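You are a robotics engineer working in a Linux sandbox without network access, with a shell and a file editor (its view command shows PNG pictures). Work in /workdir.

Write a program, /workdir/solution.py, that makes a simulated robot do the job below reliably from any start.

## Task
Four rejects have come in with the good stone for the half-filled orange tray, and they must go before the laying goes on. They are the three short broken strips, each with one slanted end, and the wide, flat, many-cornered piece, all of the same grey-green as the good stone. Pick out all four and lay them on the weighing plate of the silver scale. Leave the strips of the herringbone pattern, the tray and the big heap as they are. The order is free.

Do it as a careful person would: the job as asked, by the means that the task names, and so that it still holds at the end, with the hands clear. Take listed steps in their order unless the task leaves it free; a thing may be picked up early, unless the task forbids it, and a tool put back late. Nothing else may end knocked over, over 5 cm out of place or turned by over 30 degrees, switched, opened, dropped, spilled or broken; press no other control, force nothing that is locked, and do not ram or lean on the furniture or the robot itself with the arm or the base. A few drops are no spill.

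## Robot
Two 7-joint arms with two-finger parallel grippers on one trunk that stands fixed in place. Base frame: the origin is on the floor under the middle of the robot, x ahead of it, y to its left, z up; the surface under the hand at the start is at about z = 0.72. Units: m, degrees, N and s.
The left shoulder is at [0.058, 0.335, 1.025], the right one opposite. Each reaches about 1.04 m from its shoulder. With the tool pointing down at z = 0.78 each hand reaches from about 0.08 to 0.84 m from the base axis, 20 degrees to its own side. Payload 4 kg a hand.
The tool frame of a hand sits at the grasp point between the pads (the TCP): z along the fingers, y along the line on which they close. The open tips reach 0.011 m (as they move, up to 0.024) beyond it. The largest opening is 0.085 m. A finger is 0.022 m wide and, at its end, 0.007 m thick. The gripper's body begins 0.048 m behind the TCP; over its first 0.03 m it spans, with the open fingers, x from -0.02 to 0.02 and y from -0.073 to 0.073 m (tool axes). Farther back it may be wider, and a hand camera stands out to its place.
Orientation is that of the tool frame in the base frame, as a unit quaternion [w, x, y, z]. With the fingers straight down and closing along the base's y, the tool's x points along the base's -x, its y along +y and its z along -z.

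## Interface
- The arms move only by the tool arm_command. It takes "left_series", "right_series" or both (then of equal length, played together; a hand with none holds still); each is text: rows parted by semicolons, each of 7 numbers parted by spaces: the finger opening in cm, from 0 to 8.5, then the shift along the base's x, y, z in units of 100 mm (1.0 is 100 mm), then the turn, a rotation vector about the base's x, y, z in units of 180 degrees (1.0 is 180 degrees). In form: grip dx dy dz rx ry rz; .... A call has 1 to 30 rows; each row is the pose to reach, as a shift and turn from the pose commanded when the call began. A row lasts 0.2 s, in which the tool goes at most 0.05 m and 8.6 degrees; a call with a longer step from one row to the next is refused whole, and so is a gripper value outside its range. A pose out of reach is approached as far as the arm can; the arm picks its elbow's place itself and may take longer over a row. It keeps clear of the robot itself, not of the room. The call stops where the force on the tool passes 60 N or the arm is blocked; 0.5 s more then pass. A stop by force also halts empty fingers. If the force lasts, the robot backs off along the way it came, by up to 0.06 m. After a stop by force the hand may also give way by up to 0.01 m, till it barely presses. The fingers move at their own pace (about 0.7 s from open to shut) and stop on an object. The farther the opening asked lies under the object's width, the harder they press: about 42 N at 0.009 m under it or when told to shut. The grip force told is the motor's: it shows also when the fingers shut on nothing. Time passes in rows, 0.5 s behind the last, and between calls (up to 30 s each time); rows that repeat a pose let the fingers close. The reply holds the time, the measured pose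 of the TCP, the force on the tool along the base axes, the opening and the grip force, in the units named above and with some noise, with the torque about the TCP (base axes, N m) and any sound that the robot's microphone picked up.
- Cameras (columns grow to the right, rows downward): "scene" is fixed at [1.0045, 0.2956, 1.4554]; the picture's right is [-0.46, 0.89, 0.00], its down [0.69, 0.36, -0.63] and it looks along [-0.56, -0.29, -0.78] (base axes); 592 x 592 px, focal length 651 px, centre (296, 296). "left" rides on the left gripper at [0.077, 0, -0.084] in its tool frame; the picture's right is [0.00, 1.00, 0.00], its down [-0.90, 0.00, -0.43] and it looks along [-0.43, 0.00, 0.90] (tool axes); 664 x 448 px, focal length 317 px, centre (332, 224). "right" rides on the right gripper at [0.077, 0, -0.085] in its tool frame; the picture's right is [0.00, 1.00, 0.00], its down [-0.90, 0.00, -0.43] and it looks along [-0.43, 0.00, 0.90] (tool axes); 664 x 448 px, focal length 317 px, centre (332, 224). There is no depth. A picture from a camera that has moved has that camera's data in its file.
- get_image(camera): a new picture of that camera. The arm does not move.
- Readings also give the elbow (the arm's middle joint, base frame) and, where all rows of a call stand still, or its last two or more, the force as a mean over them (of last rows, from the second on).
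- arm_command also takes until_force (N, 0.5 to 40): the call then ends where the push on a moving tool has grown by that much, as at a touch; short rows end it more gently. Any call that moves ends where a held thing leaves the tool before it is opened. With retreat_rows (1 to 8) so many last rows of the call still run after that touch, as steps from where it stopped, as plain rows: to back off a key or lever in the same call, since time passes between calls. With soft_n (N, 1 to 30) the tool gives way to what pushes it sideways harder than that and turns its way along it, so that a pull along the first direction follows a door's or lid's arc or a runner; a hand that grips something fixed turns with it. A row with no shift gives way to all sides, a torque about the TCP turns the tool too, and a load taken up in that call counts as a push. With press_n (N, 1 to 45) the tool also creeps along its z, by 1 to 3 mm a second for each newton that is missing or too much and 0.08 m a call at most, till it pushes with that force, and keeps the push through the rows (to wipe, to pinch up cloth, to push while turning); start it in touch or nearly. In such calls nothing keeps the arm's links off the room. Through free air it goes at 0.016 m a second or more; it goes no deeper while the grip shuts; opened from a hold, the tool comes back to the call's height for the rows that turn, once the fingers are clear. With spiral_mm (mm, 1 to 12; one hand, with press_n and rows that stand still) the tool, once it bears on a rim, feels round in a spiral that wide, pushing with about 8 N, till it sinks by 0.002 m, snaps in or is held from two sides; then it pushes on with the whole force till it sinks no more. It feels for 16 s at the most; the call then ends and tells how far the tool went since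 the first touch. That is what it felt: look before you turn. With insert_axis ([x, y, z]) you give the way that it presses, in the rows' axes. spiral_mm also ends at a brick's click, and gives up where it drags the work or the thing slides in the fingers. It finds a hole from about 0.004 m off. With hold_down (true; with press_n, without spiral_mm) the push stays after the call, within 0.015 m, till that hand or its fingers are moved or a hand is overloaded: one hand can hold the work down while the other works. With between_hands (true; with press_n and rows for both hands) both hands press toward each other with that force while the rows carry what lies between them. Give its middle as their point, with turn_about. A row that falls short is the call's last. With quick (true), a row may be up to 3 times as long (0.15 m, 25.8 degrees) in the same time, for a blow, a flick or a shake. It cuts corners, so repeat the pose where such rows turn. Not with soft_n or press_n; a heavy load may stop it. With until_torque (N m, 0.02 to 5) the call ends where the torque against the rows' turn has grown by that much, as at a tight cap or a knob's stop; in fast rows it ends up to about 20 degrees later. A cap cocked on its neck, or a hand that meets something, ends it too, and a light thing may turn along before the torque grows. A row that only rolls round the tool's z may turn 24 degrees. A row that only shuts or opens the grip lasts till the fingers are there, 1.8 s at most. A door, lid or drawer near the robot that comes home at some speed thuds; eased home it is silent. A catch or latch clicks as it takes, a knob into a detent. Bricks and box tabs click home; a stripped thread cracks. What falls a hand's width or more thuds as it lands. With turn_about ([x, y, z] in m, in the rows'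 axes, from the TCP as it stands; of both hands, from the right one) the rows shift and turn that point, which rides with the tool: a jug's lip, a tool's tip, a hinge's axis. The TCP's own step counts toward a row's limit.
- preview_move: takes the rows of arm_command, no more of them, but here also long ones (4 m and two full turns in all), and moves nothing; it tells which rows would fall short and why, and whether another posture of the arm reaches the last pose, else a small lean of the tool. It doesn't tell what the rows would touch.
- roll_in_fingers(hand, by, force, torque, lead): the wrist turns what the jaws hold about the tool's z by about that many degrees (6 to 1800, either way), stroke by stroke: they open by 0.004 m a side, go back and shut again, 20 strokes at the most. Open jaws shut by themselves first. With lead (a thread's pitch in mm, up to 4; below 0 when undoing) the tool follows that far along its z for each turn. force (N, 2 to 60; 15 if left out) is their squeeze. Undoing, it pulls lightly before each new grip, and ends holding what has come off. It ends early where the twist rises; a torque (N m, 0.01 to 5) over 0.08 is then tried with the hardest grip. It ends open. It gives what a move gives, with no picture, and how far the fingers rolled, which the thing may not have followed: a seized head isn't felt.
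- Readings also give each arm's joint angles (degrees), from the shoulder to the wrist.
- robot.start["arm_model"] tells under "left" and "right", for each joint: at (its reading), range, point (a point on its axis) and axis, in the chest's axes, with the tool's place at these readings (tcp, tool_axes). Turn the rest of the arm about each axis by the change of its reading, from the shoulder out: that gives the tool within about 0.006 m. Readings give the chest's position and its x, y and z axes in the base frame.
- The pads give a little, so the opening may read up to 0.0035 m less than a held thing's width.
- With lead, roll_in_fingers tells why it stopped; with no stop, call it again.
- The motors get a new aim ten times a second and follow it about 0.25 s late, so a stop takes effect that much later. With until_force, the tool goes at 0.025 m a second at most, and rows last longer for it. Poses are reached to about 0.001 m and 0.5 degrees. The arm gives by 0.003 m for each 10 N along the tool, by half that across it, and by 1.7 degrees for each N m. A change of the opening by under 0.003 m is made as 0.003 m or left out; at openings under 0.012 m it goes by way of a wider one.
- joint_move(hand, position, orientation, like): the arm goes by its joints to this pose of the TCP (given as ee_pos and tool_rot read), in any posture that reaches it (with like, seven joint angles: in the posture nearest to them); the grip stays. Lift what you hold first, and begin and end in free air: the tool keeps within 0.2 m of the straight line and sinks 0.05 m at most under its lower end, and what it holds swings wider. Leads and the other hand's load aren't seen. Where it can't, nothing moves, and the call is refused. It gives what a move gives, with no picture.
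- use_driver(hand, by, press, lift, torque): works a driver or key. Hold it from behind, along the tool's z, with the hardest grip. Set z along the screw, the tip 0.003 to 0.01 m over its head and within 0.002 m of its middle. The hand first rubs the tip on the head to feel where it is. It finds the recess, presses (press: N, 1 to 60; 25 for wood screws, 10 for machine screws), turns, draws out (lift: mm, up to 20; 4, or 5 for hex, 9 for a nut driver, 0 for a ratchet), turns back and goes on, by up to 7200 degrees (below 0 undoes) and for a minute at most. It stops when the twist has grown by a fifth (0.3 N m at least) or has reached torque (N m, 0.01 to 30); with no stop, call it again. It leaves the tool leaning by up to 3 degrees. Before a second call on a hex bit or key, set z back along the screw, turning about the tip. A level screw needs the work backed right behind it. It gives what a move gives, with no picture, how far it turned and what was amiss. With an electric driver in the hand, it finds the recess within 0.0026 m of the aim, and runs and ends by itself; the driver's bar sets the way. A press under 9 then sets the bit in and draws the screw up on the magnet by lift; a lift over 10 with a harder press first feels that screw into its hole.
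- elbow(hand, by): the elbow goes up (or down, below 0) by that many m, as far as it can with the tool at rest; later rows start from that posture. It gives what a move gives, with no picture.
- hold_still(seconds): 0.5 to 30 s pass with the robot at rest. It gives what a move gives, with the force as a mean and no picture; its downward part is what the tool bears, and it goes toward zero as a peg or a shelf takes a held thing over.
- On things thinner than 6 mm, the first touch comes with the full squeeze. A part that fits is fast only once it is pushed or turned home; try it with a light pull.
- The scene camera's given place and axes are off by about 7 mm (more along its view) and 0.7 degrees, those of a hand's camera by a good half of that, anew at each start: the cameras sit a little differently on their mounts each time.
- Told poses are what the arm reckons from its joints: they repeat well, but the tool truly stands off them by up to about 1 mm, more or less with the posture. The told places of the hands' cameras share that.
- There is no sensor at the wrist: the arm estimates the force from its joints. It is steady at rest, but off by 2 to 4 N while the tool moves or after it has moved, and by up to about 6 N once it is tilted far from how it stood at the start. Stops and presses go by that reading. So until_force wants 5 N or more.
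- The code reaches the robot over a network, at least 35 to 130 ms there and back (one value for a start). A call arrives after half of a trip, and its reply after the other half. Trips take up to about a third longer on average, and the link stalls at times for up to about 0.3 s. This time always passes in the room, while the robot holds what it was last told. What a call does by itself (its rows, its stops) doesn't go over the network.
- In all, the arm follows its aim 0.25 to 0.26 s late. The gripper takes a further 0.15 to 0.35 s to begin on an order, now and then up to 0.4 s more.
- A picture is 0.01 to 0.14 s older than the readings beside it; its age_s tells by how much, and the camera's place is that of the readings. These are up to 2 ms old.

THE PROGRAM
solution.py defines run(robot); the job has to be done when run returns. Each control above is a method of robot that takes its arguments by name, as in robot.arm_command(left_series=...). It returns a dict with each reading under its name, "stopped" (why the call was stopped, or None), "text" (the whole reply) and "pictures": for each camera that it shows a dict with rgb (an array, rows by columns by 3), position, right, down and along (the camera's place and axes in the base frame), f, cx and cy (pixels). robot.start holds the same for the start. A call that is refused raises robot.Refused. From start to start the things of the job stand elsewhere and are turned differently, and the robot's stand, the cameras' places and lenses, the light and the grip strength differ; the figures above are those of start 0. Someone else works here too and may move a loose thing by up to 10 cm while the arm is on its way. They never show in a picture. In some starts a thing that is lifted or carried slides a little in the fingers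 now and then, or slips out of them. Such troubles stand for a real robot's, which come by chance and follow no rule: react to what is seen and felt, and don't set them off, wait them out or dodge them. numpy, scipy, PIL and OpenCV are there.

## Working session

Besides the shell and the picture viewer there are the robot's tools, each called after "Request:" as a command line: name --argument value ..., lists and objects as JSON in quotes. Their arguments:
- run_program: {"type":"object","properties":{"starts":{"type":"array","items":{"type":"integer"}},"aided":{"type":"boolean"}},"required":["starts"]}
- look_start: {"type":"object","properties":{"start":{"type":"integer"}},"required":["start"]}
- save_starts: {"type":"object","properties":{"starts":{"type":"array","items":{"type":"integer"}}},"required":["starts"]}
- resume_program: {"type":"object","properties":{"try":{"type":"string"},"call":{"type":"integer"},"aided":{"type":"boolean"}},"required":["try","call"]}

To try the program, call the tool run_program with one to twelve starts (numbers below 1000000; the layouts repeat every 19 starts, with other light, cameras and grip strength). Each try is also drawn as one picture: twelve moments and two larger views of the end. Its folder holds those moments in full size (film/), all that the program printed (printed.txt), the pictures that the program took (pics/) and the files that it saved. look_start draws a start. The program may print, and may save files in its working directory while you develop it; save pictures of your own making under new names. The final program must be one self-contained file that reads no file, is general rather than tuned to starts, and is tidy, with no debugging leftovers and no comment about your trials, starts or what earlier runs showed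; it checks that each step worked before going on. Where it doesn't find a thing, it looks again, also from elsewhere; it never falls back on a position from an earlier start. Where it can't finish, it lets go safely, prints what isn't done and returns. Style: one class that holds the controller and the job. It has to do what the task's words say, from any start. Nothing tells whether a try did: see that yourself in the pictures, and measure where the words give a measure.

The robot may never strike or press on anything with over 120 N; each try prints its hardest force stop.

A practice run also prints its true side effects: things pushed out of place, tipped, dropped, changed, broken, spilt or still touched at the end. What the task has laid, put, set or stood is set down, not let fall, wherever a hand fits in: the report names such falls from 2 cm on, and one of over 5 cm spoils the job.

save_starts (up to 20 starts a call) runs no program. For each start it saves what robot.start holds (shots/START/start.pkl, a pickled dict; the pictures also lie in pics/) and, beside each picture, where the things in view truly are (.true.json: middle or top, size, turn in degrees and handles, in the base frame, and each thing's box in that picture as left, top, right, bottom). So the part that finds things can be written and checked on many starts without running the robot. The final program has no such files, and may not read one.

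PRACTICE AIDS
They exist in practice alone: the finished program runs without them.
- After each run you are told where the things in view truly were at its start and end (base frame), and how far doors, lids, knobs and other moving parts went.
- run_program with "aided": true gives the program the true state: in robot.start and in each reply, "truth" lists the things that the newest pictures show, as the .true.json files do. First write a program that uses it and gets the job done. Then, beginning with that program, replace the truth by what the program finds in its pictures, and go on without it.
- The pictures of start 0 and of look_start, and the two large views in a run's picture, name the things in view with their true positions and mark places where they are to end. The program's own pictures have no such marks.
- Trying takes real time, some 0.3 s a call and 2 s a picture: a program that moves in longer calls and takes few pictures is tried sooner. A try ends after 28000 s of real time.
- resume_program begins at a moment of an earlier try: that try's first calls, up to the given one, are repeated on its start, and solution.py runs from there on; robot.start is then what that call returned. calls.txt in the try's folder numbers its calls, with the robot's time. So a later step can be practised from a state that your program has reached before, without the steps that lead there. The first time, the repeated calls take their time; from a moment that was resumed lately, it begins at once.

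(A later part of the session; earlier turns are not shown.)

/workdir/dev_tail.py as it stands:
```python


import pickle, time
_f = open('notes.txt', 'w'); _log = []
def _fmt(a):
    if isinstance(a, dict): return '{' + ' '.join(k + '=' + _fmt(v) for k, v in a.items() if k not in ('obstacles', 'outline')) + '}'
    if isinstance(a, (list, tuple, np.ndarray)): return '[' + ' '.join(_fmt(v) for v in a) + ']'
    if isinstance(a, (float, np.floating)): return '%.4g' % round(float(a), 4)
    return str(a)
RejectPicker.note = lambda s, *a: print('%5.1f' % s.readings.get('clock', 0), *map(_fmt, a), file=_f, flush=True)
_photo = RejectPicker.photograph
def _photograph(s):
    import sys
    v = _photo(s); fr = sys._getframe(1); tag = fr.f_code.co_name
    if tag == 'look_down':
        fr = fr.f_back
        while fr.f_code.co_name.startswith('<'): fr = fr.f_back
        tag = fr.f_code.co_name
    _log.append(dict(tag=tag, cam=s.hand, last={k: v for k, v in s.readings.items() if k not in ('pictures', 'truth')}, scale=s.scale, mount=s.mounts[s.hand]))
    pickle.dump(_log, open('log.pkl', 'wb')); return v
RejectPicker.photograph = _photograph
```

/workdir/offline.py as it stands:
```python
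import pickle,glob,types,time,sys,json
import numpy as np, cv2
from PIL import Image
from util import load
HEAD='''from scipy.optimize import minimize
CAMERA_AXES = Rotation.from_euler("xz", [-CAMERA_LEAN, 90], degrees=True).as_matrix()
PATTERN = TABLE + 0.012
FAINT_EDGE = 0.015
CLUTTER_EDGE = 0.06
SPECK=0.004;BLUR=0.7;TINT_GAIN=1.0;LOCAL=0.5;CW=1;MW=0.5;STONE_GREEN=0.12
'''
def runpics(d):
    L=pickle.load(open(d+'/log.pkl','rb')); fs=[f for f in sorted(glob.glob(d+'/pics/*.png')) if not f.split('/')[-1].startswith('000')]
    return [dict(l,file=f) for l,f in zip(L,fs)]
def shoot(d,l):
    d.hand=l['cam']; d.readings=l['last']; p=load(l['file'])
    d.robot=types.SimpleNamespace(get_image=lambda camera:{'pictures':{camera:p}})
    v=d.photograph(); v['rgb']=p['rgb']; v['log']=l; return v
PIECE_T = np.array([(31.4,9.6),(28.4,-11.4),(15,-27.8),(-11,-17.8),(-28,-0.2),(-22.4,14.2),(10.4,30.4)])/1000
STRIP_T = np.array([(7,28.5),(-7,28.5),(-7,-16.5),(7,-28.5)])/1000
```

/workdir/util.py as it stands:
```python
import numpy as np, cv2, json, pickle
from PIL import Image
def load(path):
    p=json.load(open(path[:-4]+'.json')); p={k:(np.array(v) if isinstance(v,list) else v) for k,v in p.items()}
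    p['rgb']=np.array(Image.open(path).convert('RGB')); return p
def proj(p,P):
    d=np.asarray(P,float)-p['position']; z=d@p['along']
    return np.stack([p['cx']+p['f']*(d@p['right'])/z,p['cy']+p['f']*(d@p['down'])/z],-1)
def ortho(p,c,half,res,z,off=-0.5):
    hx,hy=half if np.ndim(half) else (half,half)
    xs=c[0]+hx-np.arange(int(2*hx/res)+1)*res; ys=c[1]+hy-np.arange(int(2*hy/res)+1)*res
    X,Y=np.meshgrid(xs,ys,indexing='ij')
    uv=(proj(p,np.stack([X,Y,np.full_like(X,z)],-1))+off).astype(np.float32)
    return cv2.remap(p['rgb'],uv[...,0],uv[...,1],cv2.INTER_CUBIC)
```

```bash
cd /workdir && wc -l main.py dev_tail.py t4.py offline.py && sed -n 1,420p main.py
```

```text
  778 main.py
   21 dev_tail.py
   42 t4.py
   20 offline.py
  861 total
"""Picks the four stone rejects out of the orange tray and lays them on the plate of the scale.

The hand cameras find the stones by their outlines, laid out on level planes; the fingertips feel
for every height. Lengths are in metres and angles in degrees, in the base frame. An attitude of
the tool is (yaw, lean along the pads, lean across them), counted from straight down.
"""
import cv2
import numpy as np
from scipy.optimize import minimize
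from scipy.spatial.transform import Rotation

# The robot.
SIDE = {"left": 1, "right": -1}
SHOULDER = np.array([0.058, 0.335, 1.025])
WRIST_BACK = 0.3095
WRIST_REACH = 0.731
YAW_RANGE = (25, 285)
REST_PLACE = np.array([0.45, 0.35, 0.98])
REST_JOINTS = [-30, 19, -36, 100, 12, 64, 80]
UP = np.array([0.0, 0.0, 1.0])
DOWN = Rotation.from_quat([0, 1, 0, 0])
CAMERA_PLACE = np.array([0.077, 0, -0.0845])
CAMERA_LEAN = 25.5
CAMERA_AXES = Rotation.from_euler("xz", [-CAMERA_LEAN, 90], degrees=True).as_matrix()
WIDE_OPEN = 0.085
PAD_HALF = 0.011
FINGER = 0.007
TOUCH_FORCE = 6

# The things. The scale's own x runs from its display to its far end.
WORKSPACE = np.array([[0.34, -0.5], [0.93, 0.5]])
TABLE = 0.72
PATTERN = TABLE + 0.012
PLATE = TABLE + 0.018
THICKNESS = 0.008
TOP_LEVELS = TABLE + np.array([0.008, 0.012, 0.016, 0.02, 0.026, 0.032])
SQUARE = np.array([[1, 1], [-1, 1], [-1, -1], [1, -1]])
STRIP = np.array([[0.0165, 0.007], [-0.0285, 0.007], [-0.0285, -0.007], [0.0285, -0.007]])
STRIP_ON_EDGE = [SQUARE * [0.0225, 0.004], SQUARE * [0.0285, 0.004]]
WANTED = {"piece": 1, "strip": 3}
SCALE = SQUARE * [0.11, 0.085]
PAN = SQUARE * [0.07, 0.073] + [0.018, 0]
TARE_BUTTON = np.array([-0.086, -0.055])
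SLOTS = {"piece": [(0.018, 0.034)], "strip": [(-0.014, -0.035), (0.018, -0.035), (0.05, -0.035)]}

# Seeing and handling. Tints are log(green / red), counted from the table's.
STONE_TINT = 0.12
ORANGE_TINT = -0.12
FAINT_EDGE = 0.015
STRONG_EDGE = 0.06
MATCH_NEEDED = 0.2
MATCH_NEEDED_ON_PATTERN = 0.28
BITE = 0.005
CARRY_LEVEL = PLATE + 0.02
ATTEMPTS = 16


class RejectPicker:
    def __init__(self, robot):
        self.robot = robot
        self.readings = robot.start
        self.hand = "left"
        self.opening = dict.fromkeys(SIDE, WIDE_OPEN)
        self.mounts = {}
        self.table_tint = {}
        self.shapes = {"strip": [STRIP, STRIP * [1, -1], *STRIP_ON_EDGE]}
        self.scale = None
        self.tray = None
        self.on_scale = []
        self.waiting = []
        self.lost_near = None
        self.failed_grasps = []

    # Plane geometry

    @staticmethod
    def turned(points, angle):
        cos, sin = np.cos(np.radians(angle)), np.sin(np.radians(angle))
        return np.asarray(points) @ np.array([[cos, sin], [-sin, cos]])

    @staticmethod
    def centroid(outline):
        moments = cv2.moments(np.float32(outline * 1000))
        return np.array([moments["m10"], moments["m01"]]) / moments["m00"] / 1000

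    @staticmethod
    def box_round(points, margin):
        points = np.reshape(points, (-1, 2))
        return np.array([points.min(0) - margin, points.max(0) + margin])

    @staticmethod
    def grid(box, cell):
        return np.stack(np.meshgrid(*(np.arange(low, high, cell) for low, high in box.T), indexing="ij"), -1)

    @staticmethod
    def depth_in(outline, points):
        """How far points lie inside a convex outline; negative outside."""
        sides = np.roll(outline, -1, 0) - outline
        normals = sides[:, ::-1] * [-1, 1] / np.linalg.norm(sides, axis=1, keepdims=True)
        normals *= np.sign((outline.mean(0) - outline[0]) @ normals[0])
        return (np.asarray(points) @ normals.T - (outline * normals).sum(1)).min(-1)

    @staticmethod
    def sides(outline, spacing):
        """For each side of an outline, evenly spaced points along it."""
        for start, end in zip(outline, np.roll(outline, -1, 0)):
            count = max(1, round(np.linalg.norm(end - start) / spacing))
            yield start + np.outer(np.arange(count) + 0.5, end - start) / count

    def face(self, outline, spacing, inset=0.0):
        """Points spread over the inside of a convex outline."""
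        points = self.grid(self.box_round(outline, 0), spacing).reshape(-1, 2)
        return points[self.depth_in(outline, points) > inset]

    def from_scale(self, points):
        centre, angle = self.scale
        return centre + self.turned(points, angle)

    # The hands' geometry

    @staticmethod
    def rotation(attitude):
        return Rotation.from_euler("ZXY", np.asarray(attitude, float)[..., [0, 2, 1]], degrees=True) * DOWN

    @staticmethod
    def tip_length(opening):
        """How far the fingertips stand beyond the TCP; they advance on an arc as they close."""
        return np.sqrt(0.057 ** 2 - (opening / 2 - 0.005) ** 2) - 0.0329 + 0.01 * opening

    @staticmethod
    def clearance(width):
        """How much wider than a stone the fingers open to come down round it."""
        return 0.009 + 0.15 * width

    def tip_corner(self, attitude, opening, outward):
        """From the TCP to the lowest corner of the fingertips, taken so far outward of the pads."""
        _, along, across = np.sign(attitude).T
        local = [-PAD_HALF * along, -(opening / 2 + outward) * across, np.full_like(along, self.tip_length(opening))]
        return self.rotation(attitude).apply(np.transpose(local))

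    def bite_point(self, attitude, width):
        """From the TCP to midway between the patches where the pads meet a flat stone."""
        along = -0.008 * np.clip(attitude[..., 1] / 15, -1, 1)
        local = [along, np.zeros_like(along), np.full_like(along, self.tip_length(width) - BITE / 2)]
        return self.rotation(attitude).apply(np.transpose(local))

    def within_reach(self, hand, position, attitude):
        wrist = position - self.rotation(attitude).apply([0, 0, WRIST_BACK])
        yaw = SIDE[hand] * attitude[..., 0]
        return ((np.linalg.norm(wrist - SHOULDER * [1, SIDE[hand], 1], axis=-1) < WRIST_REACH)
                & (yaw >= YAW_RANGE[0]) & (yaw <= YAW_RANGE[1]))

    # Moving the working hand

    @property
    def position(self):
        return np.array(self.readings[self.hand + "_ee_pos"])

    @property
    def orientation(self):
        return Rotation.from_quat(np.roll(self.readings[self.hand + "_tool_rot"], -1))

    @property
    def attitude(self):
        yaw, across, along = (self.orientation * DOWN.inv()).as_euler("ZXY", degrees=True)
        side = SIDE[self.hand]
        return np.array([side * ((side * yaw + 25) % 360 - 25), along, across])

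    @property
    def gap(self):
        return self.readings[self.hand + "_finger_gap"]

    @property
    def holding(self):
        return self.opening[self.hand] == 0 and self.gap > 0.004

    def play(self, position, attitude, step, **guard):
        """Go straight from the measured pose to another; returns why the move was stopped, if it was."""
        while True:
            shift, start = position - self.position, self.attitude
            count = int(max(np.linalg.norm(shift) / step, np.abs(attitude - start).sum() / 7.5)) + 1
            shares = np.minimum(np.arange(1, count + 2) / count, 1)[:30, None]
            turns = self.rotation(start + shares * (attitude - start)) * self.orientation.inv()
            rows = np.column_stack([np.full(len(shares), 100 * self.opening[self.hand]),
                                    10 * shares * shift, turns.as_rotvec() / np.pi])
            series = "; ".join(" ".join(f"{value:.5f}" for value in row) for row in rows)
            self.readings = self.robot.arm_command(**{self.hand + "_series": series}, **guard)
            if self.readings["stopped"] or count <= 30:
                return self.readings["stopped"]
            if np.linalg.norm(position - self.position) > np.linalg.norm(shift) - step:
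                return "the arm makes no headway"

    def move(self, position, attitude, opening=None, step=0.04, tolerance=0.004):
        """Move through free air and check that the tool got there."""
        if opening is not None:
            self.opening[self.hand] = min(opening, WIDE_OPEN)
        for _ in range(3):
            stop = self.play(position, attitude, step)
            if stop:
                raise RuntimeError(stop)
            miss = np.linalg.norm(self.position - position)
            if miss < tolerance:
                break
        if miss > max(tolerance, 0.002) or np.abs(self.attitude - attitude).max() > 2.5:
            raise RuntimeError("the arm does not get to its pose")

    def rise(self, height):
        self.play(self.position + height * UP, self.attitude, 0.01)

    def feel_down(self, position, attitude):
        """Lower the tool gently towards a pose; tells whether it met something on the way."""
        stop = self.play(position, attitude, 0.001, until_force=TOUCH_FORCE)
        if stop and "force" not in stop:
            raise RuntimeError(stop)
        return bool(stop)

    def rest(self):
        """Take the hand out of the way, in a posture from which its wrist can turn through all yaws."""
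        side = SIDE[self.hand]
        place, attitude = REST_PLACE * [1, side, 1], np.array([90.0 * side, 0, 0])
        if self.position[2] < 0.9:
            self.rise(0.9 - self.position[2])
        try:
            quaternion = np.roll(self.rotation(attitude).as_quat(), 1).tolist()
            self.readings = self.robot.joint_move(
                hand=self.hand, position=place.tolist(), orientation=quaternion, like=REST_JOINTS)
        except self.robot.Refused:
            self.play(place, attitude, 0.04)

    def use(self, hand):
        if hand != self.hand:
            self.rest()
            self.hand = hand

    # Pictures

    def look_down(self, x, y, z):
        """A picture straight down from this place, or from the nearest one behind it that is in reach."""
        attitude = np.array([180.0 * SIDE[self.hand], CAMERA_LEAN, 0])
        position = np.array([max(x, WORKSPACE[0, 0]), y, z]) - self.rotation(attitude).apply(CAMERA_PLACE)
        while position[0] > WORKSPACE[0, 0] and not self.within_reach(self.hand, position, attitude):
            position[0] -= 0.01
        self.move(position, attitude, None if self.holding else WIDE_OPEN)
        return self.photograph()

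    def photograph(self):
        """The working hand's picture in log colours, with the tool's pose and the part that the fingers leave clear."""
        picture = self.robot.get_image(camera=self.hand)["pictures"][self.hand]
        view = dict(hand=self.hand, position=self.position, orientation=self.orientation.as_matrix(),
                    f=picture["f"], middle=np.array([picture["cx"], picture["cy"]]) - 0.5,
                    colour=np.log(np.asarray(picture["rgb"], np.float32)[..., :3] + 20))
        if self.hand not in self.mounts:
            self.mounts[self.hand] = self.mount_from_pads(view), CAMERA_AXES
            self.table_tint[self.hand] = np.median(view["colour"][..., 1] - view["colour"][..., 0])
        inner, tip = self.gap / 2, self.tip_length(self.gap)
        pad = [(x, y, z) for x in (-0.013, 0.013) for y in (inner - 0.002, inner + 0.011) for z in (tip - 0.04, tip + 0.002)]
        links = [(x, y, z) for x in (-0.022, 0.022) for y, z in
                 ((inner + 0.002, tip - 0.04), (inner + 0.032, tip - 0.05), (0.085, -0.07), (0.01, -0.075))]
        view["clear"] = np.ones(view["colour"].shape[:2], np.uint8)
        view["clear"][-25:] = 0
        for part in (pad, pad[::2] + links):
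            for side in (1, -1):
                corners = self.pixels(view, np.multiply(part, [1, side, 1]), *self.mounts[self.hand])
                cv2.fillConvexPoly(view["clear"], cv2.convexHull(np.int32(corners)), 0)
        return view

    @staticmethod
    def pixels(view, points, place, axes):
        """Where points of the tool frame show, for a camera mounted at this place with these axes."""
        local = (points - place) @ axes
        return view["middle"] + view["f"] * local[..., :2] / np.maximum(local[..., 2:], 0.001)

    def mount_from_pads(self, view):
        """The camera's true place on the hand: the one that puts the open pads' edges where the picture has them."""
        pads = (self.gap / 2, -self.gap / 2)
        tip = self.tip_length(self.gap)
        edges = np.array([np.linspace([-PAD_HALF, y, tip - 0.033], [-PAD_HALF, y, tip - 0.007], 14) for y in pads]
                         + [np.linspace([-0.005, y, tip], [0.005, y, tip], 14) for y in pads])
        spots = self.pixels(view, edges, CAMERA_PLACE, CAMERA_AXES)
        normals = (spots[:, -1:] - spots[:, :1])[..., ::-1] * [1, -1]
        normals *= np.sign((view["middle"][0] - spots[:, :1, :1]) * normals[..., :1])
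        normals /= np.linalg.norm(normals, axis=-1, keepdims=True)
        place = CAMERA_PLACE
        for step, count, blur in ((0.0015, 12, 2.5), (0.0005, 5, 1.2), (0.0001, 7, 1.0)):
            grey = cv2.GaussianBlur(view["colour"].mean(2), (0, 0), blur)
            places = place + step * (np.indices([2 * count + 1] * 3).reshape(3, -1).T - count)
            spots = self.pixels(view, edges, places[:, None, None], CAMERA_AXES)
            beside, on_pad = (cv2.remap(grey, np.float32(spots + way * blur * normals).reshape(len(places), -1, 2),
                                        None, cv2.INTER_LINEAR) for way in (1, -1))
            place = places[(beside - on_pad).mean(1).argmax()]
        return place

    def level_camera(self, views):
        """Correct the camera's tilt, about the fingertips, so that overlapping views of the pattern agree."""
        grid = self.grid(self.tray, 0.0015)
        place, axes = self.mounts[self.hand]

        def mismatch(tilt, blur):
            twist = Rotation.from_rotvec(tilt, degrees=True).as_matrix()
            self.mounts[self.hand] = twist @ place, twist @ axes
            details, seen = [], []
            for view in views:
                colour, clear = self.flatten(view, grid, PATTERN)
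                details.append(cv2.GaussianBlur(colour[..., 1], (0, 0), blur) - cv2.GaussianBlur(colour[..., 1], (0, 0), 3 * blur))
                seen.append(cv2.erode(clear, np.ones((9, 9))))
            details = np.multiply(details, seen)
            energy = (details ** 2).sum(0)
            agreement = (details.sum(0) ** 2 - energy).sum() / (energy * (np.sum(seen, 0) - 1.0)).sum()
            return 0.002 * tilt @ tilt - agreement

        tilt = np.zeros(3)
        for blur in (1.6, 0.8):
            options = dict(initial_simplex=tilt + 0.5 * np.eye(4, 3), xatol=0.03, fatol=1)
            tilt = minimize(mismatch, tilt, (blur,), "Nelder-Mead", options=options).x
        mismatch(tilt, 1)

    def flatten(self, view, grid, level):
        """A picture laid out on a level plane, and where on the plane it is valid."""
        points = np.dstack([grid, np.full(grid.shape[:2], level)]) - view["position"]
        spots = np.float32(self.pixels(view, points @ view["orientation"], *self.mounts[view["hand"]]))
        return (cv2.remap(view["colour"], spots, None, cv2.INTER_LINEAR, borderMode=cv2.BORDER_REPLICATE),
                cv2.remap(view["clear"], spots, None, cv2.INTER_NEAREST))

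    @staticmethod
    def opened(image, size, cell):
        """The image without its bright parts that are narrower than size."""
        disc = cv2.getStructuringElement(cv2.MORPH_ELLIPSE, [2 * round(size / cell / 2) + 1] * 2)
        return cv2.morphologyEx(image, cv2.MORPH_OPEN, disc)

    def chart(self, views, box, cell, level):
        """Maps of a level plane, averaged over the views, so that only what lies at that level stays sharp.

        Edges are complex numbers whose angle is twice their direction; clutter is their strength alone.
        """
        grid = self.grid(box, cell)
        edge = np.zeros(grid.shape[:2], np.complex64)
        clutter, tint, seen = np.zeros((3, *edge.shape), np.float32)
        blur = max(1, 0.001 / cell)
        for view in views:
            colour, clear = self.flatten(view, grid, level)
            clear = cv2.erode(clear, np.ones((5, 5)))
            if not clear.any():
                continue
            own_tint = colour[..., 1] - colour[..., 0] - self.table_tint[view["hand"]]
            layers = np.dstack([cv2.GaussianBlur(self.opened(colour.mean(2), 0.004, cell), (0, 0), 0.7 * blur),
                                cv2.GaussianBlur(np.maximum(own_tint, -0.15), (0, 0), blur)])
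            slope = (cv2.Sobel(layers, -1, 0, 1) + 1j * cv2.Sobel(layers, -1, 1, 0)) * np.float32(blur / 8)
            power = (np.abs(slope) ** 2).sum(2)
            local_power = (power + cv2.GaussianBlur(power, (0, 0), 1.5 * blur)) / 2
            edge -= clear * (slope ** 2).sum(2) / (local_power + FAINT_EDGE ** 2)
            clutter += clear * power / (power + STRONG_EDGE ** 2)
            tint += clear * own_tint
            seen += clear
        count = np.maximum(seen, 1)
        return dict(grid=grid, cell=cell, level=level, seen=seen, edge=edge / count, clutter=clutter / count,
                    tint=cv2.GaussianBlur(tint / count, (0, 0), blur))

    # Finding things

    def match(self, chart, outlines, flaws=None):
        """For every cell, how well the best of the outlines fits with its origin there, and which one it is.

        An outline fits when each of its sides runs along an edge and no flaws lie within it.
        """
        margin = int(np.abs(np.vstack(outlines)).max() / chart["cell"]) + 1
        rows, columns = np.subtract(chart["edge"].shape, 2 * margin)
        real, imaginary = chart["edge"].real.copy(), chart["edge"].imag.copy()

        def mean(layer, points):
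            cells = np.rint(points / chart["cell"]).astype(int) + margin
            return sum(layer[i:i + rows, j:j + columns] for i, j in cells) / len(cells)

        best, choice = np.full((rows, columns), -1.0), np.zeros((rows, columns), int)
        for number, outline in enumerate(outlines):
            scores = []
            for points in self.sides(outline, max(0.002, 3 * chart["cell"])):
                if len(points) > 2:
                    doubled = np.float32(2 * np.arctan2(*(points[-1] - points[0])[::-1]))
                    scores.append(mean(real * np.cos(doubled) + imaginary * np.sin(doubled), points))
            score = 0.6 * np.min(scores, 0) + 0.4 * np.mean(scores, 0)
            if flaws is not None:
                inner = self.face(outline, 0.001, 0.003)
                score -= mean(flaws, inner[::len(inner) // 24])
            choice[score > best] = number
            best = np.maximum(best, score)
        return np.pad(best, margin, constant_values=-1), np.pad(choice, margin)

    def best_match(self, chart, shape, angles, flaws=None):
        """The score, place and angle at which a shape fits best."""
        score, choice = self.match(chart, [self.turned(shape, angle) for angle in angles], flaws)
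        cell = np.unravel_index(score.argmax(), score.shape)
        return score[cell], chart["grid"][cell], angles[choice[cell]]

    def stone_flaws(self, chart):
        """What speaks against a stone's face: edges on it, and a wrong colour, save in the glare of the scale."""
        off_colour = 1 - np.clip(chart["tint"] / STONE_TINT, 0, 1)
        if chart["level"] > PLATE + 0.005:
            off_colour[self.depth_in(self.from_scale(SCALE), chart["grid"]) > 0] = 0
        return chart["clutter"] + off_colour + (chart["seen"] == 0)

    def laid_pattern(self, chart):
        """Where there is stone over a wider area than a strip's."""
        return self.opened(np.uint8(chart["tint"] > 0.7 * STONE_TINT), 0.026, chart["cell"]) > 0

    def find_tray(self, views):
        """The box round the orange area that holds the most stone, or None."""
        chart = self.chart(views, WORKSPACE, 0.002, PATTERN)
        stone, orange = self.laid_pattern(chart), chart["tint"] < ORANGE_TINT
        count, labels = cv2.connectedComponents(cv2.dilate(np.uint8(stone | orange), np.ones((7, 7))))
        stone_area, orange_area = (np.bincount(labels[mask], minlength=count) * 0.002 ** 2 for mask in (stone, orange))
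        filled = np.where(orange_area > 0.002, stone_area, 0)
        return self.box_round(chart["grid"][labels == filled.argmax()], 0) if filled.max() > 0.005 else None

    def find_scale(self, views, box):
        """The scale's centre and angle, from its four edges and its tare button, or None."""
        chart = self.chart(views, self.box_round(box, 0.14), 0.002, PLATE)
        _, centre, angle = self.best_match(chart, SCALE, np.arange(0, 180, 1.5))
        chart = self.chart(views, self.box_round(centre, 0.15), 0.001, PLATE)
        score, centre, angle = self.best_match(chart, SCALE, angle + np.arange(-2, 2.1, 0.5))
        marks = [chart["clutter"][np.linalg.norm(chart["grid"] - centre - self.turned(TARE_BUTTON, angle + half), axis=-1) < 0.012].mean()
```

```bash
cd /workdir && sed -n 420,1000p main.py
```

```text
        marks = [chart["clutter"][np.linalg.norm(chart["grid"] - centre - self.turned(TARE_BUTTON, angle + half), axis=-1) < 0.012].mean()
                 for half in (0, 180)]
        self.note("scale", score, centre, angle, marks)
        if score < MATCH_NEEDED or abs(marks[0] - marks[1]) < 0.08:
            return None
        return centre, angle + 180 * int(np.argmax(marks))

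    def scale_in_place(self, view):
        """Whether the scale's edges, as far as this picture shows them, are where they were."""
        outline = self.from_scale(SCALE)
        chart = self.chart([view], self.box_round(outline, 0.01), 0.001, PLATE)
        support = []
        for points in self.sides(outline, 0.003):
            doubled = 2 * np.arctan2(*(points[-1] - points[0])[::-1])
            along = cv2.dilate(np.float32((chart["edge"] * np.exp(-1j * doubled)).real), np.ones((9, 9)))
            cells = tuple(np.rint((points[5:-5] - chart["grid"][0, 0]) / chart["cell"]).astype(int).T)
            support += list(along[cells][chart["seen"][cells] > 0])
        self.note("in place", len(support), np.mean(np.greater(support, 0.7)))
        return len(support) > 10 and np.mean(np.greater(support, 0.7)) > 0.6

    def learn_piece(self, charts):
        """The piece is the one wide stone face without joints: note its outline."""
        best = MATCH_NEEDED
        for chart in charts:
            smooth = np.uint8((chart["clutter"] < 0.35) & (chart["tint"] > 0.6 * STONE_TINT))
            faces = self.opened(cv2.morphologyEx(smooth, cv2.MORPH_CLOSE, np.ones((1, 1))), 0.016, chart["cell"])
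            for contour in cv2.findContours(cv2.dilate(faces, np.ones((3, 3))), cv2.RETR_EXTERNAL, cv2.CHAIN_APPROX_NONE)[0]:
                hull = cv2.approxPolyDP(cv2.convexHull(contour), 1, True)[:, 0]
                area = cv2.contourArea(hull) * chart["cell"] ** 2
                if 0.0014 < area < 0.004 and min(cv2.minAreaRect(hull)[1]) * chart["cell"] > 0.035:
                    outline = chart["grid"][hull[:, 1], hull[:, 0]]
                    shape = outline - self.centroid(outline)
                    score = self.best_match(chart, shape, [0], self.stone_flaws(chart))[0]
                    self.note("learn", chart["level"], self.centroid(outline), area, len(hull), score)
                    if score > best:
                        best, self.shapes["piece"] = score, [shape, shape * [1, -1]]

    def find_stones(self, views, box, levels):
        """The rejects that lie in a box with their tops near one of the levels, the piece first."""
        charts = [self.chart(views, self.box_round(box, 0.035), 0.001, level) for level in levels]
        if "piece" not in self.shapes:
            self.learn_piece(charts)
        grid, raised = charts[0]["grid"], levels > PATTERN + 0.006
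        ground = self.chart(views, self.box_round(box, 0.035), 0.001, PATTERN)
        pattern, depth_on_scale = self.laid_pattern(ground), self.depth_in(self.from_scale(SCALE), grid)
        free, stones = np.ones(pattern.shape, bool), []
        for kind in filter(self.shapes.__contains__, WANTED):
            angles = np.arange(0, 360, 5)
            outlines = [self.turned(shape, angle) for shape in self.shapes[kind] for angle in angles]
            scores, choices = np.swapaxes([self.match(chart, outlines, self.stone_flaws(chart)) for chart in charts], 0, 1)
            scores[np.ix_(levels < PLATE + 0.005)] -= depth_on_scale > 0.01
            if kind == "strip" and not raised.all():
                # A strip on the pattern must show sharper above it than the laid strips do in their own plane.
                laid = cv2.dilate(scores[~raised].max(0), np.ones((7, 7)))
                stands_out = raised[:, None, None] & (scores > np.maximum(laid, MATCH_NEEDED_ON_PATTERN)) & (ground["seen"] > 1)
                scores[pattern & ~stands_out] = -1
            for _ in range(WANTED[kind]):
                level, row, column = np.unravel_index(np.where(free, scores, -1).argmax(), scores.shape)
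                self.note("cand", kind, scores[level, row, column], grid[row, column], levels[level], int(choices[level, row, column]) // 72)
                if scores[level, row, column] < MATCH_NEEDED:
                    break
                number = int(choices[level, row, column])
                outline = outlines[number] + grid[row, column]
                stones.append(dict(kind=kind, outline=outline, top=levels[level], angle=angles[number % len(angles)]))
                free &= self.depth_in(outline, grid) < -0.006
        for stone in stones:
            # What stands high enough round a stone to be in the fingers' way.
            tips = stone["top"] - BITE
            blocked = ((depth_on_scale > 0) & (tips < PLATE - 0.002)) | (pattern & (tips < PATTERN - 0.002))
            blocked |= (ground["tint"] < ORANGE_TINT) & (tips < TABLE + 0.005)
            for other in stones:
                blocked |= (self.depth_in(other["outline"], grid) > 0) & (tips < other["top"])
            distance = -self.depth_in(stone["outline"], grid)
            stone["obstacles"] = grid[::2, ::2][(blocked & (distance > 0.003) & (distance < 0.03))[::2, ::2]]
        return stones

    def look_closely(self, stone):
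        """The stone as the working hand's camera shows it now; it must still be about where it was."""
        centre = self.centroid(stone["outline"])
        shape = stone["outline"] - centre
        chart = self.chart([self.photograph()], self.box_round(centre, np.abs(shape).max() + 0.011), 0.0005, stone["top"])
        score, centre, angle = self.best_match(chart, shape, np.arange(-9, 10), self.stone_flaws(chart))
        self.note("close", score, centre - self.centroid(stone["outline"]), angle)
        if score < MATCH_NEEDED:
            raise RuntimeError("the stone is no longer where it was")
        return dict(stone, outline=centre + self.turned(shape, angle), angle=stone["angle"] + angle)

    # Looking round

    def overview(self, level):
        views = []
        for hand in ("right", "left"):
            self.use(hand)
            views += [self.look_down(x, 0.12 * SIDE[hand], level) for x in (0.64, 0.42)]
        return views

    def find_tray_and_scale(self):
        for level in (1.15, 1.08, 1.22):
            views = self.overview(level)
            self.tray, self.scale = self.find_tray(views), self.find_scale(views, WORKSPACE)
            if self.tray is not None and self.scale is not None:
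                return
        raise RuntimeError("the tray or the scale cannot be found")

    def survey(self, box):
        """Overlapping pictures of a box on the table, taken by the hand on the tray's side."""
        self.use("left" if self.tray[:, 1].mean() > -0.03 else "right")
        (near, right), (far, left) = box
        columns = np.linspace(right + 0.07, left - 0.07, int((left - right - 0.14) / 0.21) + 2)
        rows = np.linspace(near - 0.1, far - 0.12, int((far - near) / 0.115) + 2)
        return [self.look_down(x, y, TABLE + 0.24) for k, x in enumerate(rows) for y in columns[::(-1) ** k]]

    def inspect_scale(self, expected=0):
        """Find the scale again and note what lies on it, looking from elsewhere too if that is less than expected."""
        found = []
        for shift in ((-0.075, 0, 0.33), (-0.12, 0.09, 0.3), (-0.12, -0.09, 0.3), (-0.15, 0, 0.45), (0, 0, 0.45)):
            views = [self.look_down(*np.append(self.scale[0], PLATE) + shift)]
            scale = self.find_scale(views, self.box_round(self.scale[0], 0.12))
            if scale is not None:
                self.scale = scale
                found.append(self.find_stones(views, self.box_round(self.from_scale(SCALE), 0), np.array([PLATE + THICKNESS])))
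                if len(found[-1]) >= expected or len(found) == 3:
                    break
        if not found:
            raise RuntimeError("the scale is not in sight")
        self.on_scale = max(found, key=len)

    def on_pan(self, stone):
        return stone["top"] > PLATE and self.depth_in(self.from_scale(PAN), stone["outline"]).min() > -0.002

    def missing(self):
        """How many of each kind do not lie on the pan yet."""
        laid = [stone["kind"] for stone in self.on_scale if self.on_pan(stone)]
        return {kind: count - laid.count(kind) for kind, count in WANTED.items() if count > laid.count(kind)}

    def search(self):
        """Look for the missing rejects: where one was lost, then in the tray, then all round."""
        boxes = [self.tray, self.box_round(np.vstack([self.tray, self.from_scale(SCALE)]), 0.1)]
        if self.lost_near is not None:
            boxes.insert(0, self.box_round(self.lost_near, 0.12))
        self.lost_near = None
        for box in boxes:
            box = np.clip(box, *WORKSPACE)
            self.waiting = self.unfinished(self.find_stones(self.survey(box), box, TOP_LEVELS))
            if self.waiting:
                return

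    def unfinished(self, stones):
        return [stone for stone in stones if stone["kind"] in self.missing() and not self.on_pan(stone)]

    # Planning

    def pinches(self, stone):
        """Ways to pinch a stone as (cost, closing direction, point, width), the best first.

        A good one has flat, parallel faces under the pads, lies near the middle and leaves room for the fingers.
        """
        centre = self.centroid(stone["outline"])
        ring = np.vstack([stone["outline"], *self.sides(stone["outline"], 0.0005)]) - centre
        stations = np.arange(-30, 31) * 0.001
        found = []
        for direction in range(180):
            across, along = self.turned(ring, -direction).T
            obstacle_across, obstacle_along = self.turned(stone["obstacles"] - centre, -direction).T
            level = np.abs(along - stations[:, None]) < 0.0005
            high, low = np.where(level, across, -1).max(1), np.where(level, across, 1).min(1)
            options = []
            for k in range(11, len(stations) - 11):
                upper, lower = high[k - 11:k + 12].max(), low[k - 11:k + 12].min()
                width, middle = upper - lower, (upper + lower) / 2
                if not 0.005 < width < WIDE_OPEN - 0.012:
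                    continue
                slack = np.minimum(width - high[k - 5:k + 6] + low[k - 5:k + 6], 0.008).mean()
                in_the_way = np.sum((np.abs(obstacle_along - stations[k]) < PAD_HALF + 0.001)
                                    & (np.abs(obstacle_across - middle) < (width + self.clearance(width)) / 2 + FINGER + 0.001))
                point = centre + self.turned([middle, stations[k]], direction)
                failures = sum(np.linalg.norm(point - place) < 0.006 and abs((direction - tried + 90) % 180 - 90) < 15
                               for place, tried in self.failed_grasps)
                cost = slack / 0.0006 + (stations[k] / 0.01) ** 2 + 3 * np.sqrt(in_the_way) + 2 * failures
                options.append((cost, direction, point, width))
            found += sorted(options, key=lambda option: option[0])[:1]
        return sorted(found, key=lambda option: option[0])

    def plan_grasp(self, stone):
        """The best pinch that a hand reaches with its fingers as upright as can be."""
        leans = np.mgrid[-30:37, -14:15].reshape(2, -1).T
        best = dict(cost=np.inf)
        for cost, direction, point, width in self.pinches(stone):
            if cost > best["cost"]:
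                break
            cost = cost + (leans[:, 0] / 25) ** 2 + (np.radians(leans[:, 1]) * max(width, 0.014) / 0.0012) ** 2
            target = np.append(point, stone["top"])
            for hand, side in SIDE.items():
                for yaw in (side * (side * (direction - 90) % 180 + half) for half in (0, 180)):
                    attitudes = np.column_stack([np.full(len(leans), float(yaw)), leans])
                    reached = (self.within_reach(hand, target - self.bite_point(attitudes, width), attitudes)
                               & self.within_reach(hand, target - self.tip_corner(attitudes, 0, 0.004), attitudes))
                    costs = np.where(reached, cost + 0.2 * (hand != self.hand) + abs(side * yaw - 135) / 1000, np.inf)
                    if costs.min() < best["cost"]:
                        best = dict(cost=costs.min(), hand=hand, attitude=attitudes[costs.argmin()],
                                    direction=direction, point=point, width=width)
        if best["cost"] == np.inf:
            raise RuntimeError("the stone lies out of reach")
        return best

    def plan_place(self, stone, grasp, held_at):
        """The tool's pose at carrying height over a free part of the pan, as near to a regular slot as can be."""
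        centre = self.centroid(stone["outline"])
        jaws = SQUARE * [grasp["width"] / 2 + 0.005 + FINGER, PAD_HALF + 0.002]
        parts = (stone["outline"] - centre, self.turned(jaws, grasp["direction"]) + grasp["point"] - centre)
        body = np.vstack([points for part in parts for points in self.sides(part, 0.003)] + [[[0, 0]]])
        spots = self.from_scale(self.face(PAN, 0.002))
        slots = self.from_scale(SLOTS[stone["kind"]])
        off_slot = (np.linalg.norm(spots[:, None] - slots, axis=-1) / 0.01 + 0.3 * np.arange(len(slots))).min(1)
        crosswise = (self.scale[1] - stone["angle"]) % 180 - 90 if stone["kind"] == "strip" else 0
        best = (np.inf, None, None)
        for step in range(-180, 181, 15):
            turn = crosswise + step
            attitude = grasp["attitude"] + [turn, 0, 0]
            places = np.column_stack([spots + self.turned(held_at[:2] - centre, turn), np.full(len(spots), held_at[2])])
            fits = self.within_reach(self.hand, places, attitude)
            fits &= self.depth_in(self.from_scale(PAN), spots[:, None] + self.turned(parts[0], turn)).min(1) > 0.004
            for other in self.on_scale:
                if self.depth_in(other["outline"], centre) < 0:
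                    fits &= self.depth_in(other["outline"], spots[:, None] + self.turned(body, turn)).max(1) < -0.003
            skew = abs(np.sin(np.radians(step))) if stone["kind"] == "strip" else 0
            costs = np.where(fits, off_slot + 8 * skew + abs(turn) / 90, np.inf)
            if costs.min() < best[0]:
                best = (costs.min(), places[costs.argmin()], attitude)
        if best[1] is None:
            raise RuntimeError("there is no room on the plate")
        return best[1:]

    # Handling

    def approach(self, stone):
        """Come to just over a stone and see it from there; returns it and the grasp for it."""
        grasp = self.plan_grasp(stone)
        for _ in range(3):
            self.use(grasp["hand"])
            attitude = grasp["attitude"]
            place = np.append(grasp["point"], stone["top"]) - self.bite_point(attitude, grasp["width"])
            self.move(place - self.rotation(attitude).apply([0, 0, 0.055]), attitude, WIDE_OPEN)
            stone = self.look_closely(stone)
            grasp = self.plan_grasp(stone)
            if grasp["hand"] == self.hand and abs(grasp["attitude"][0] - attitude[0]) < 15:
                return stone, grasp
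        raise RuntimeError("no steady grasp for the stone")

    def feel_top(self, stone, grasp):
        """The height of the stone's top as the arm reckons it, felt with the shut fingertips."""
        attitude = grasp["attitude"]
        place = np.append(grasp["point"], stone["top"]) - self.tip_corner(attitude, 0, 0.004)
        self.move(place + 0.03 * UP, attitude, 0)
        self.move(place + 0.012 * UP, attitude, step=0.01, tolerance=0.0015)
        touched = self.feel_down(place - 0.009 * UP, attitude)
        top = (self.position + self.tip_corner(self.attitude, 0, FINGER))[2]
        self.rise(0.012)
        self.note("top", top, stone["top"])
        if not touched or top < stone["top"] - 0.0055:
            raise RuntimeError("there is no stone under the fingers")
        return top

    def pick(self, stone, grasp):
        """Pinch the stone's upper part, clear of the ribs and joints under it; returns the pose to lift it to."""
        attitude, width = grasp["attitude"], grasp["width"]
        top = self.feel_top(stone, grasp)
        place = np.append(grasp["point"], 0) - self.bite_point(attitude, width)
        place[2] = top - BITE - self.tip_corner(attitude, width, FINGER / 2)[2]
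        self.move(place + 0.016 * UP, attitude, width + self.clearance(width))
        self.move(place + 0.008 * UP, attitude, step=0.004, tolerance=0.0007)
        if self.feel_down(place, attitude):
            raise RuntimeError("a finger met something beside the stone")
        self.note("down", self.position - place)
        self.move(self.position, attitude, 0)
        self.note("shut", self.position - place, self.gap)
        if not self.holding or abs(self.gap - width) > 0.008:
            raise RuntimeError("the fingers did not close on the stone")
        return place + max(CARRY_LEVEL - top + THICKNESS, 0.015) * UP

    def carry(self, position, attitude, step):
        self.move(position, attitude, step=step)
        if not self.holding:
            raise RuntimeError("the stone slipped out of the fingers")

    def let_go(self, depth):
        """Lower what the hand holds until it rests on something, open the fingers a little and draw back."""
        if self.holding and not self.feel_down(self.position - depth * UP, self.attitude):
            raise RuntimeError("nothing bears the stone")
        if self.holding:
            self.opening[self.hand] = min(self.gap + 0.01, WIDE_OPEN)
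            self.rise(0.0015)
        self.rise(0.04)

    def transfer(self, stone):
        stone, grasp = self.approach(stone)
        self.note("grasp", stone["kind"], grasp)
        self.failed_grasps.append((grasp["point"], grasp["direction"]))
        held_at = self.pick(stone, grasp)
        self.carry(held_at, grasp["attitude"], 0.008)
        for _ in range(3):
            place, attitude = self.plan_place(stone, grasp, held_at)
            if self.position[2] > place[2] + 0.02:
                self.carry(place + 0.02 * UP, attitude, 0.025)
            self.carry(place, attitude, 0.025)
            if self.scale_in_place(self.photograph()):
                break
            self.carry(place + 0.03 * UP, attitude, 0.015)
            self.inspect_scale()
        self.failed_grasps.pop()
        self.let_go(CARRY_LEVEL - PLATE + 0.01)

    def recover(self, stone):
        """After a step went wrong: empty the hand safely and remember where to look."""
        self.lost_near = [self.position[:2], self.centroid(stone["outline"])]
        self.waiting = []
        self.let_go(self.position[2] - TABLE)

    # The job

    def clear_rejects(self):
        for hand in SIDE:
            self.hand = hand
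            self.rest()
        self.find_tray_and_scale()
        views = self.survey(self.tray)
        self.level_camera(views)
        self.waiting = self.find_stones(views, self.tray, TOP_LEVELS)
        expected = 0
        for _ in range(ATTEMPTS):
            self.inspect_scale(expected)
            if not self.missing():
                return
            self.waiting = self.unfinished(self.on_scale) or self.unfinished(self.waiting)
            if not self.waiting:
                self.search()
            if not self.waiting:
                raise RuntimeError("no further reject can be found")
            stone, expected = self.waiting.pop(0), len(self.on_scale)
            try:
                self.transfer(stone)
                expected = min(expected + 1, sum(WANTED.values()))
            except (RuntimeError, self.robot.Refused) as trouble:
                print(f"Looking again for the {stone['kind']}: {trouble}")
                self.recover(stone)
        self.inspect_scale(expected)

    def run(self):
        try:
            self.clear_rejects()
        except (RuntimeError, self.robot.Refused) as trouble:
            print(f"Stopping: {trouble}")
        self.rest()
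        missing = ", ".join(f"{count} {kind}" for kind, count in self.missing().items())
        print(f"Not done; not on the plate: {missing}" if missing else "All four rejects lie on the weighing plate.")


def run(robot):
    RejectPicker(robot).run()
```

```bash
cd /workdir && cat dev_tail.py t4.py offline.py; ls runs
```

```text
import pickle, time
_f = open('notes.txt', 'w'); _log = []
def _fmt(a):
    if isinstance(a, dict): return '{' + ' '.join(k + '=' + _fmt(v) for k, v in a.items() if k not in ('obstacles', 'outline')) + '}'
    if isinstance(a, (list, tuple, np.ndarray)): return '[' + ' '.join(_fmt(v) for v in a) + ']'
    if isinstance(a, (float, np.floating)): return '%.4g' % round(float(a), 4)
    return str(a)
RejectPicker.note = lambda s, *a: print('%5.1f' % s.readings.get('clock', 0), *map(_fmt, a), file=_f, flush=True)
_photo = RejectPicker.photograph
def _photograph(s):
    import sys
    v = _photo(s); fr = sys._getframe(1); tag = fr.f_code.co_name
    if tag == 'look_down':
        fr = fr.f_back
        while fr.f_code.co_name.startswith('<'): fr = fr.f_back
        tag = fr.f_code.co_name
    _log.append(dict(tag=tag, cam=s.hand, last={k: v for k, v in s.readings.items() if k not in ('pictures', 'truth')}, scale=s.scale, mount=s.mounts[s.hand]))
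    pickle.dump(_log, open('log.pkl', 'wb')); return v
RejectPicker.photograph = _photograph
from offline import *
exec(open('main.py').read()); src=open('dev_tail.py').read(); exec(src[src.index('def _fmt'):src.index('RejectPicker.note')])
NOTES=[]
RejectPicker.note=lambda s,*a: NOTES.append(' '.join(map(_fmt,a)))
def sets():
    for run in sorted(glob.glob('runs/00[4789]_*')):
        try: L=runpics(run)
        except: continue
        for tag in ('survey','survey0','survey1','survey2'):
            if any(l['tag']==tag for l in L): yield run,tag,L
ALL=list(sets())
def prep(run,tag,L):
    d=RejectPicker(types.SimpleNamespace(start={}))
    H=[shoot(d,l) for l in L if l['tag']=='high'][::-1]
    d.mounts={}; d.table_tint={}
    H=[shoot(d,l) for l in [l for l in L if l['tag']=='high'][::-1]]
    V0=[shoot(d,l) for l in L if l['tag'] in('survey','survey0')]
    d.scale=d.find_scale(H,WORKSPACE); d.tray=d.find_tray(H+V0[-2:]*(len(H)==1))
    d.level_camera(V0)
    V=[shoot(d,l) for l in L if l['tag']==tag]
    U=[]
    for t in [t for v in V for t in v['log']['truth'] if t['name'].startswith('broken') and t['centre'][2]>0]:
        if not any(np.linalg.norm(np.subtract(t['centre'],u['centre']))<0.005 for u in U): U.append(t)
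    return d,V0,V,U
def work(k):
    run,tag,L=ALL[k]; NOTES.clear(); d,V0,V,U=prep(run,tag,L); t0=time.time()
    d.learn_piece([d.chart(V0,d.box_round(d.tray,0.035),0.001,z) for z in TOP_LEVELS])
    box=d.tray.copy()
    if tag in('survey1','survey2'): box[0,0]-=0.19
    S=d.find_stones(V,box,TOP_LEVELS)
    out=[n for n in NOTES if not n.startswith('cand') and tag in('survey','survey0')]; c=[n.split() for n in NOTES if n.startswith('cand')]
    r=[]
    for n in c:
        p=np.array([float(n[3][1:]),float(n[4][:-1])]); near=[t for t in U if n[1] in t['name'] and np.linalg.norm(p-t['centre'][:2])<0.009]
        r.append('%s %.2f '%(n[1][0],float(n[2]))+('[z%.0f/%.0f e%.1f s%s]'%(float(n[5])*1000-700,near[0]['foot_top_z'][1]*1000-700,1000*np.linalg.norm(p-near[0]['centre'][:2]),n[6]) if near else 'X'+n[3]+n[4]+n[5]+' s'+n[6]))
    miss=[(t['centre'],t['tilt']) for t in U if not any(np.linalg.norm(d.centroid(s['outline'])-t['centre'][:2])<0.01 for s in S)]
    return '%s %s %s MISS %s %.0fs'%(run[5:],tag[6:],' | '.join(r),miss,time.time()-t0)+''.join('\n      '+o for o in out*('V' in sys.argv))
if __name__=='__main__':
    from multiprocessing import Pool
    cv2.setNumThreads(1)
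    with Pool(2) as P:
        for r in P.imap(work,range(0,len(ALL),int(sys.argv[1]))): print(r,flush=True)
import pickle,glob,types,time,sys,json
import numpy as np, cv2
from PIL import Image
from util import load
HEAD='''from scipy.optimize import minimize
CAMERA_AXES = Rotation.from_euler("xz", [-CAMERA_LEAN, 90], degrees=True).as_matrix()
PATTERN = TABLE + 0.012
FAINT_EDGE = 0.015
CLUTTER_EDGE = 0.06
SPECK=0.004;BLUR=0.7;TINT_GAIN=1.0;LOCAL=0.5;CW=1;MW=0.5;STONE_GREEN=0.12
'''
def runpics(d):
    L=pickle.load(open(d+'/log.pkl','rb')); fs=[f for f in sorted(glob.glob(d+'/pics/*.png')) if not f.split('/')[-1].startswith('000')]
    return [dict(l,file=f) for l,f in zip(L,fs)]
def shoot(d,l):
    d.hand=l['cam']; d.readings=l['last']; p=load(l['file'])
    d.robot=types.SimpleNamespace(get_image=lambda camera:{'pictures':{camera:p}})
    v=d.photograph(); v['rgb']=p['rgb']; v['log']=l; return v
PIECE_T = np.array([(31.4,9.6),(28.4,-11.4),(15,-27.8),(-11,-17.8),(-28,-0.2),(-22.4,14.2),(10.4,30.4)])/1000
STRIP_T = np.array([(7,28.5),(-7,28.5),(-7,-16.5),(7,-28.5)])/1000
002_start1
003_start1
003_start2
004_start1
004_start11
004_start14
004_start17
004_start3
004_start4
004_start7
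004_start9
005_start17
005_start7
006_start7
007_start10
007_start13
007_start3
007_start5
008_start14
008_start6
008_start8
009_start12
009_start15
009_start16
```

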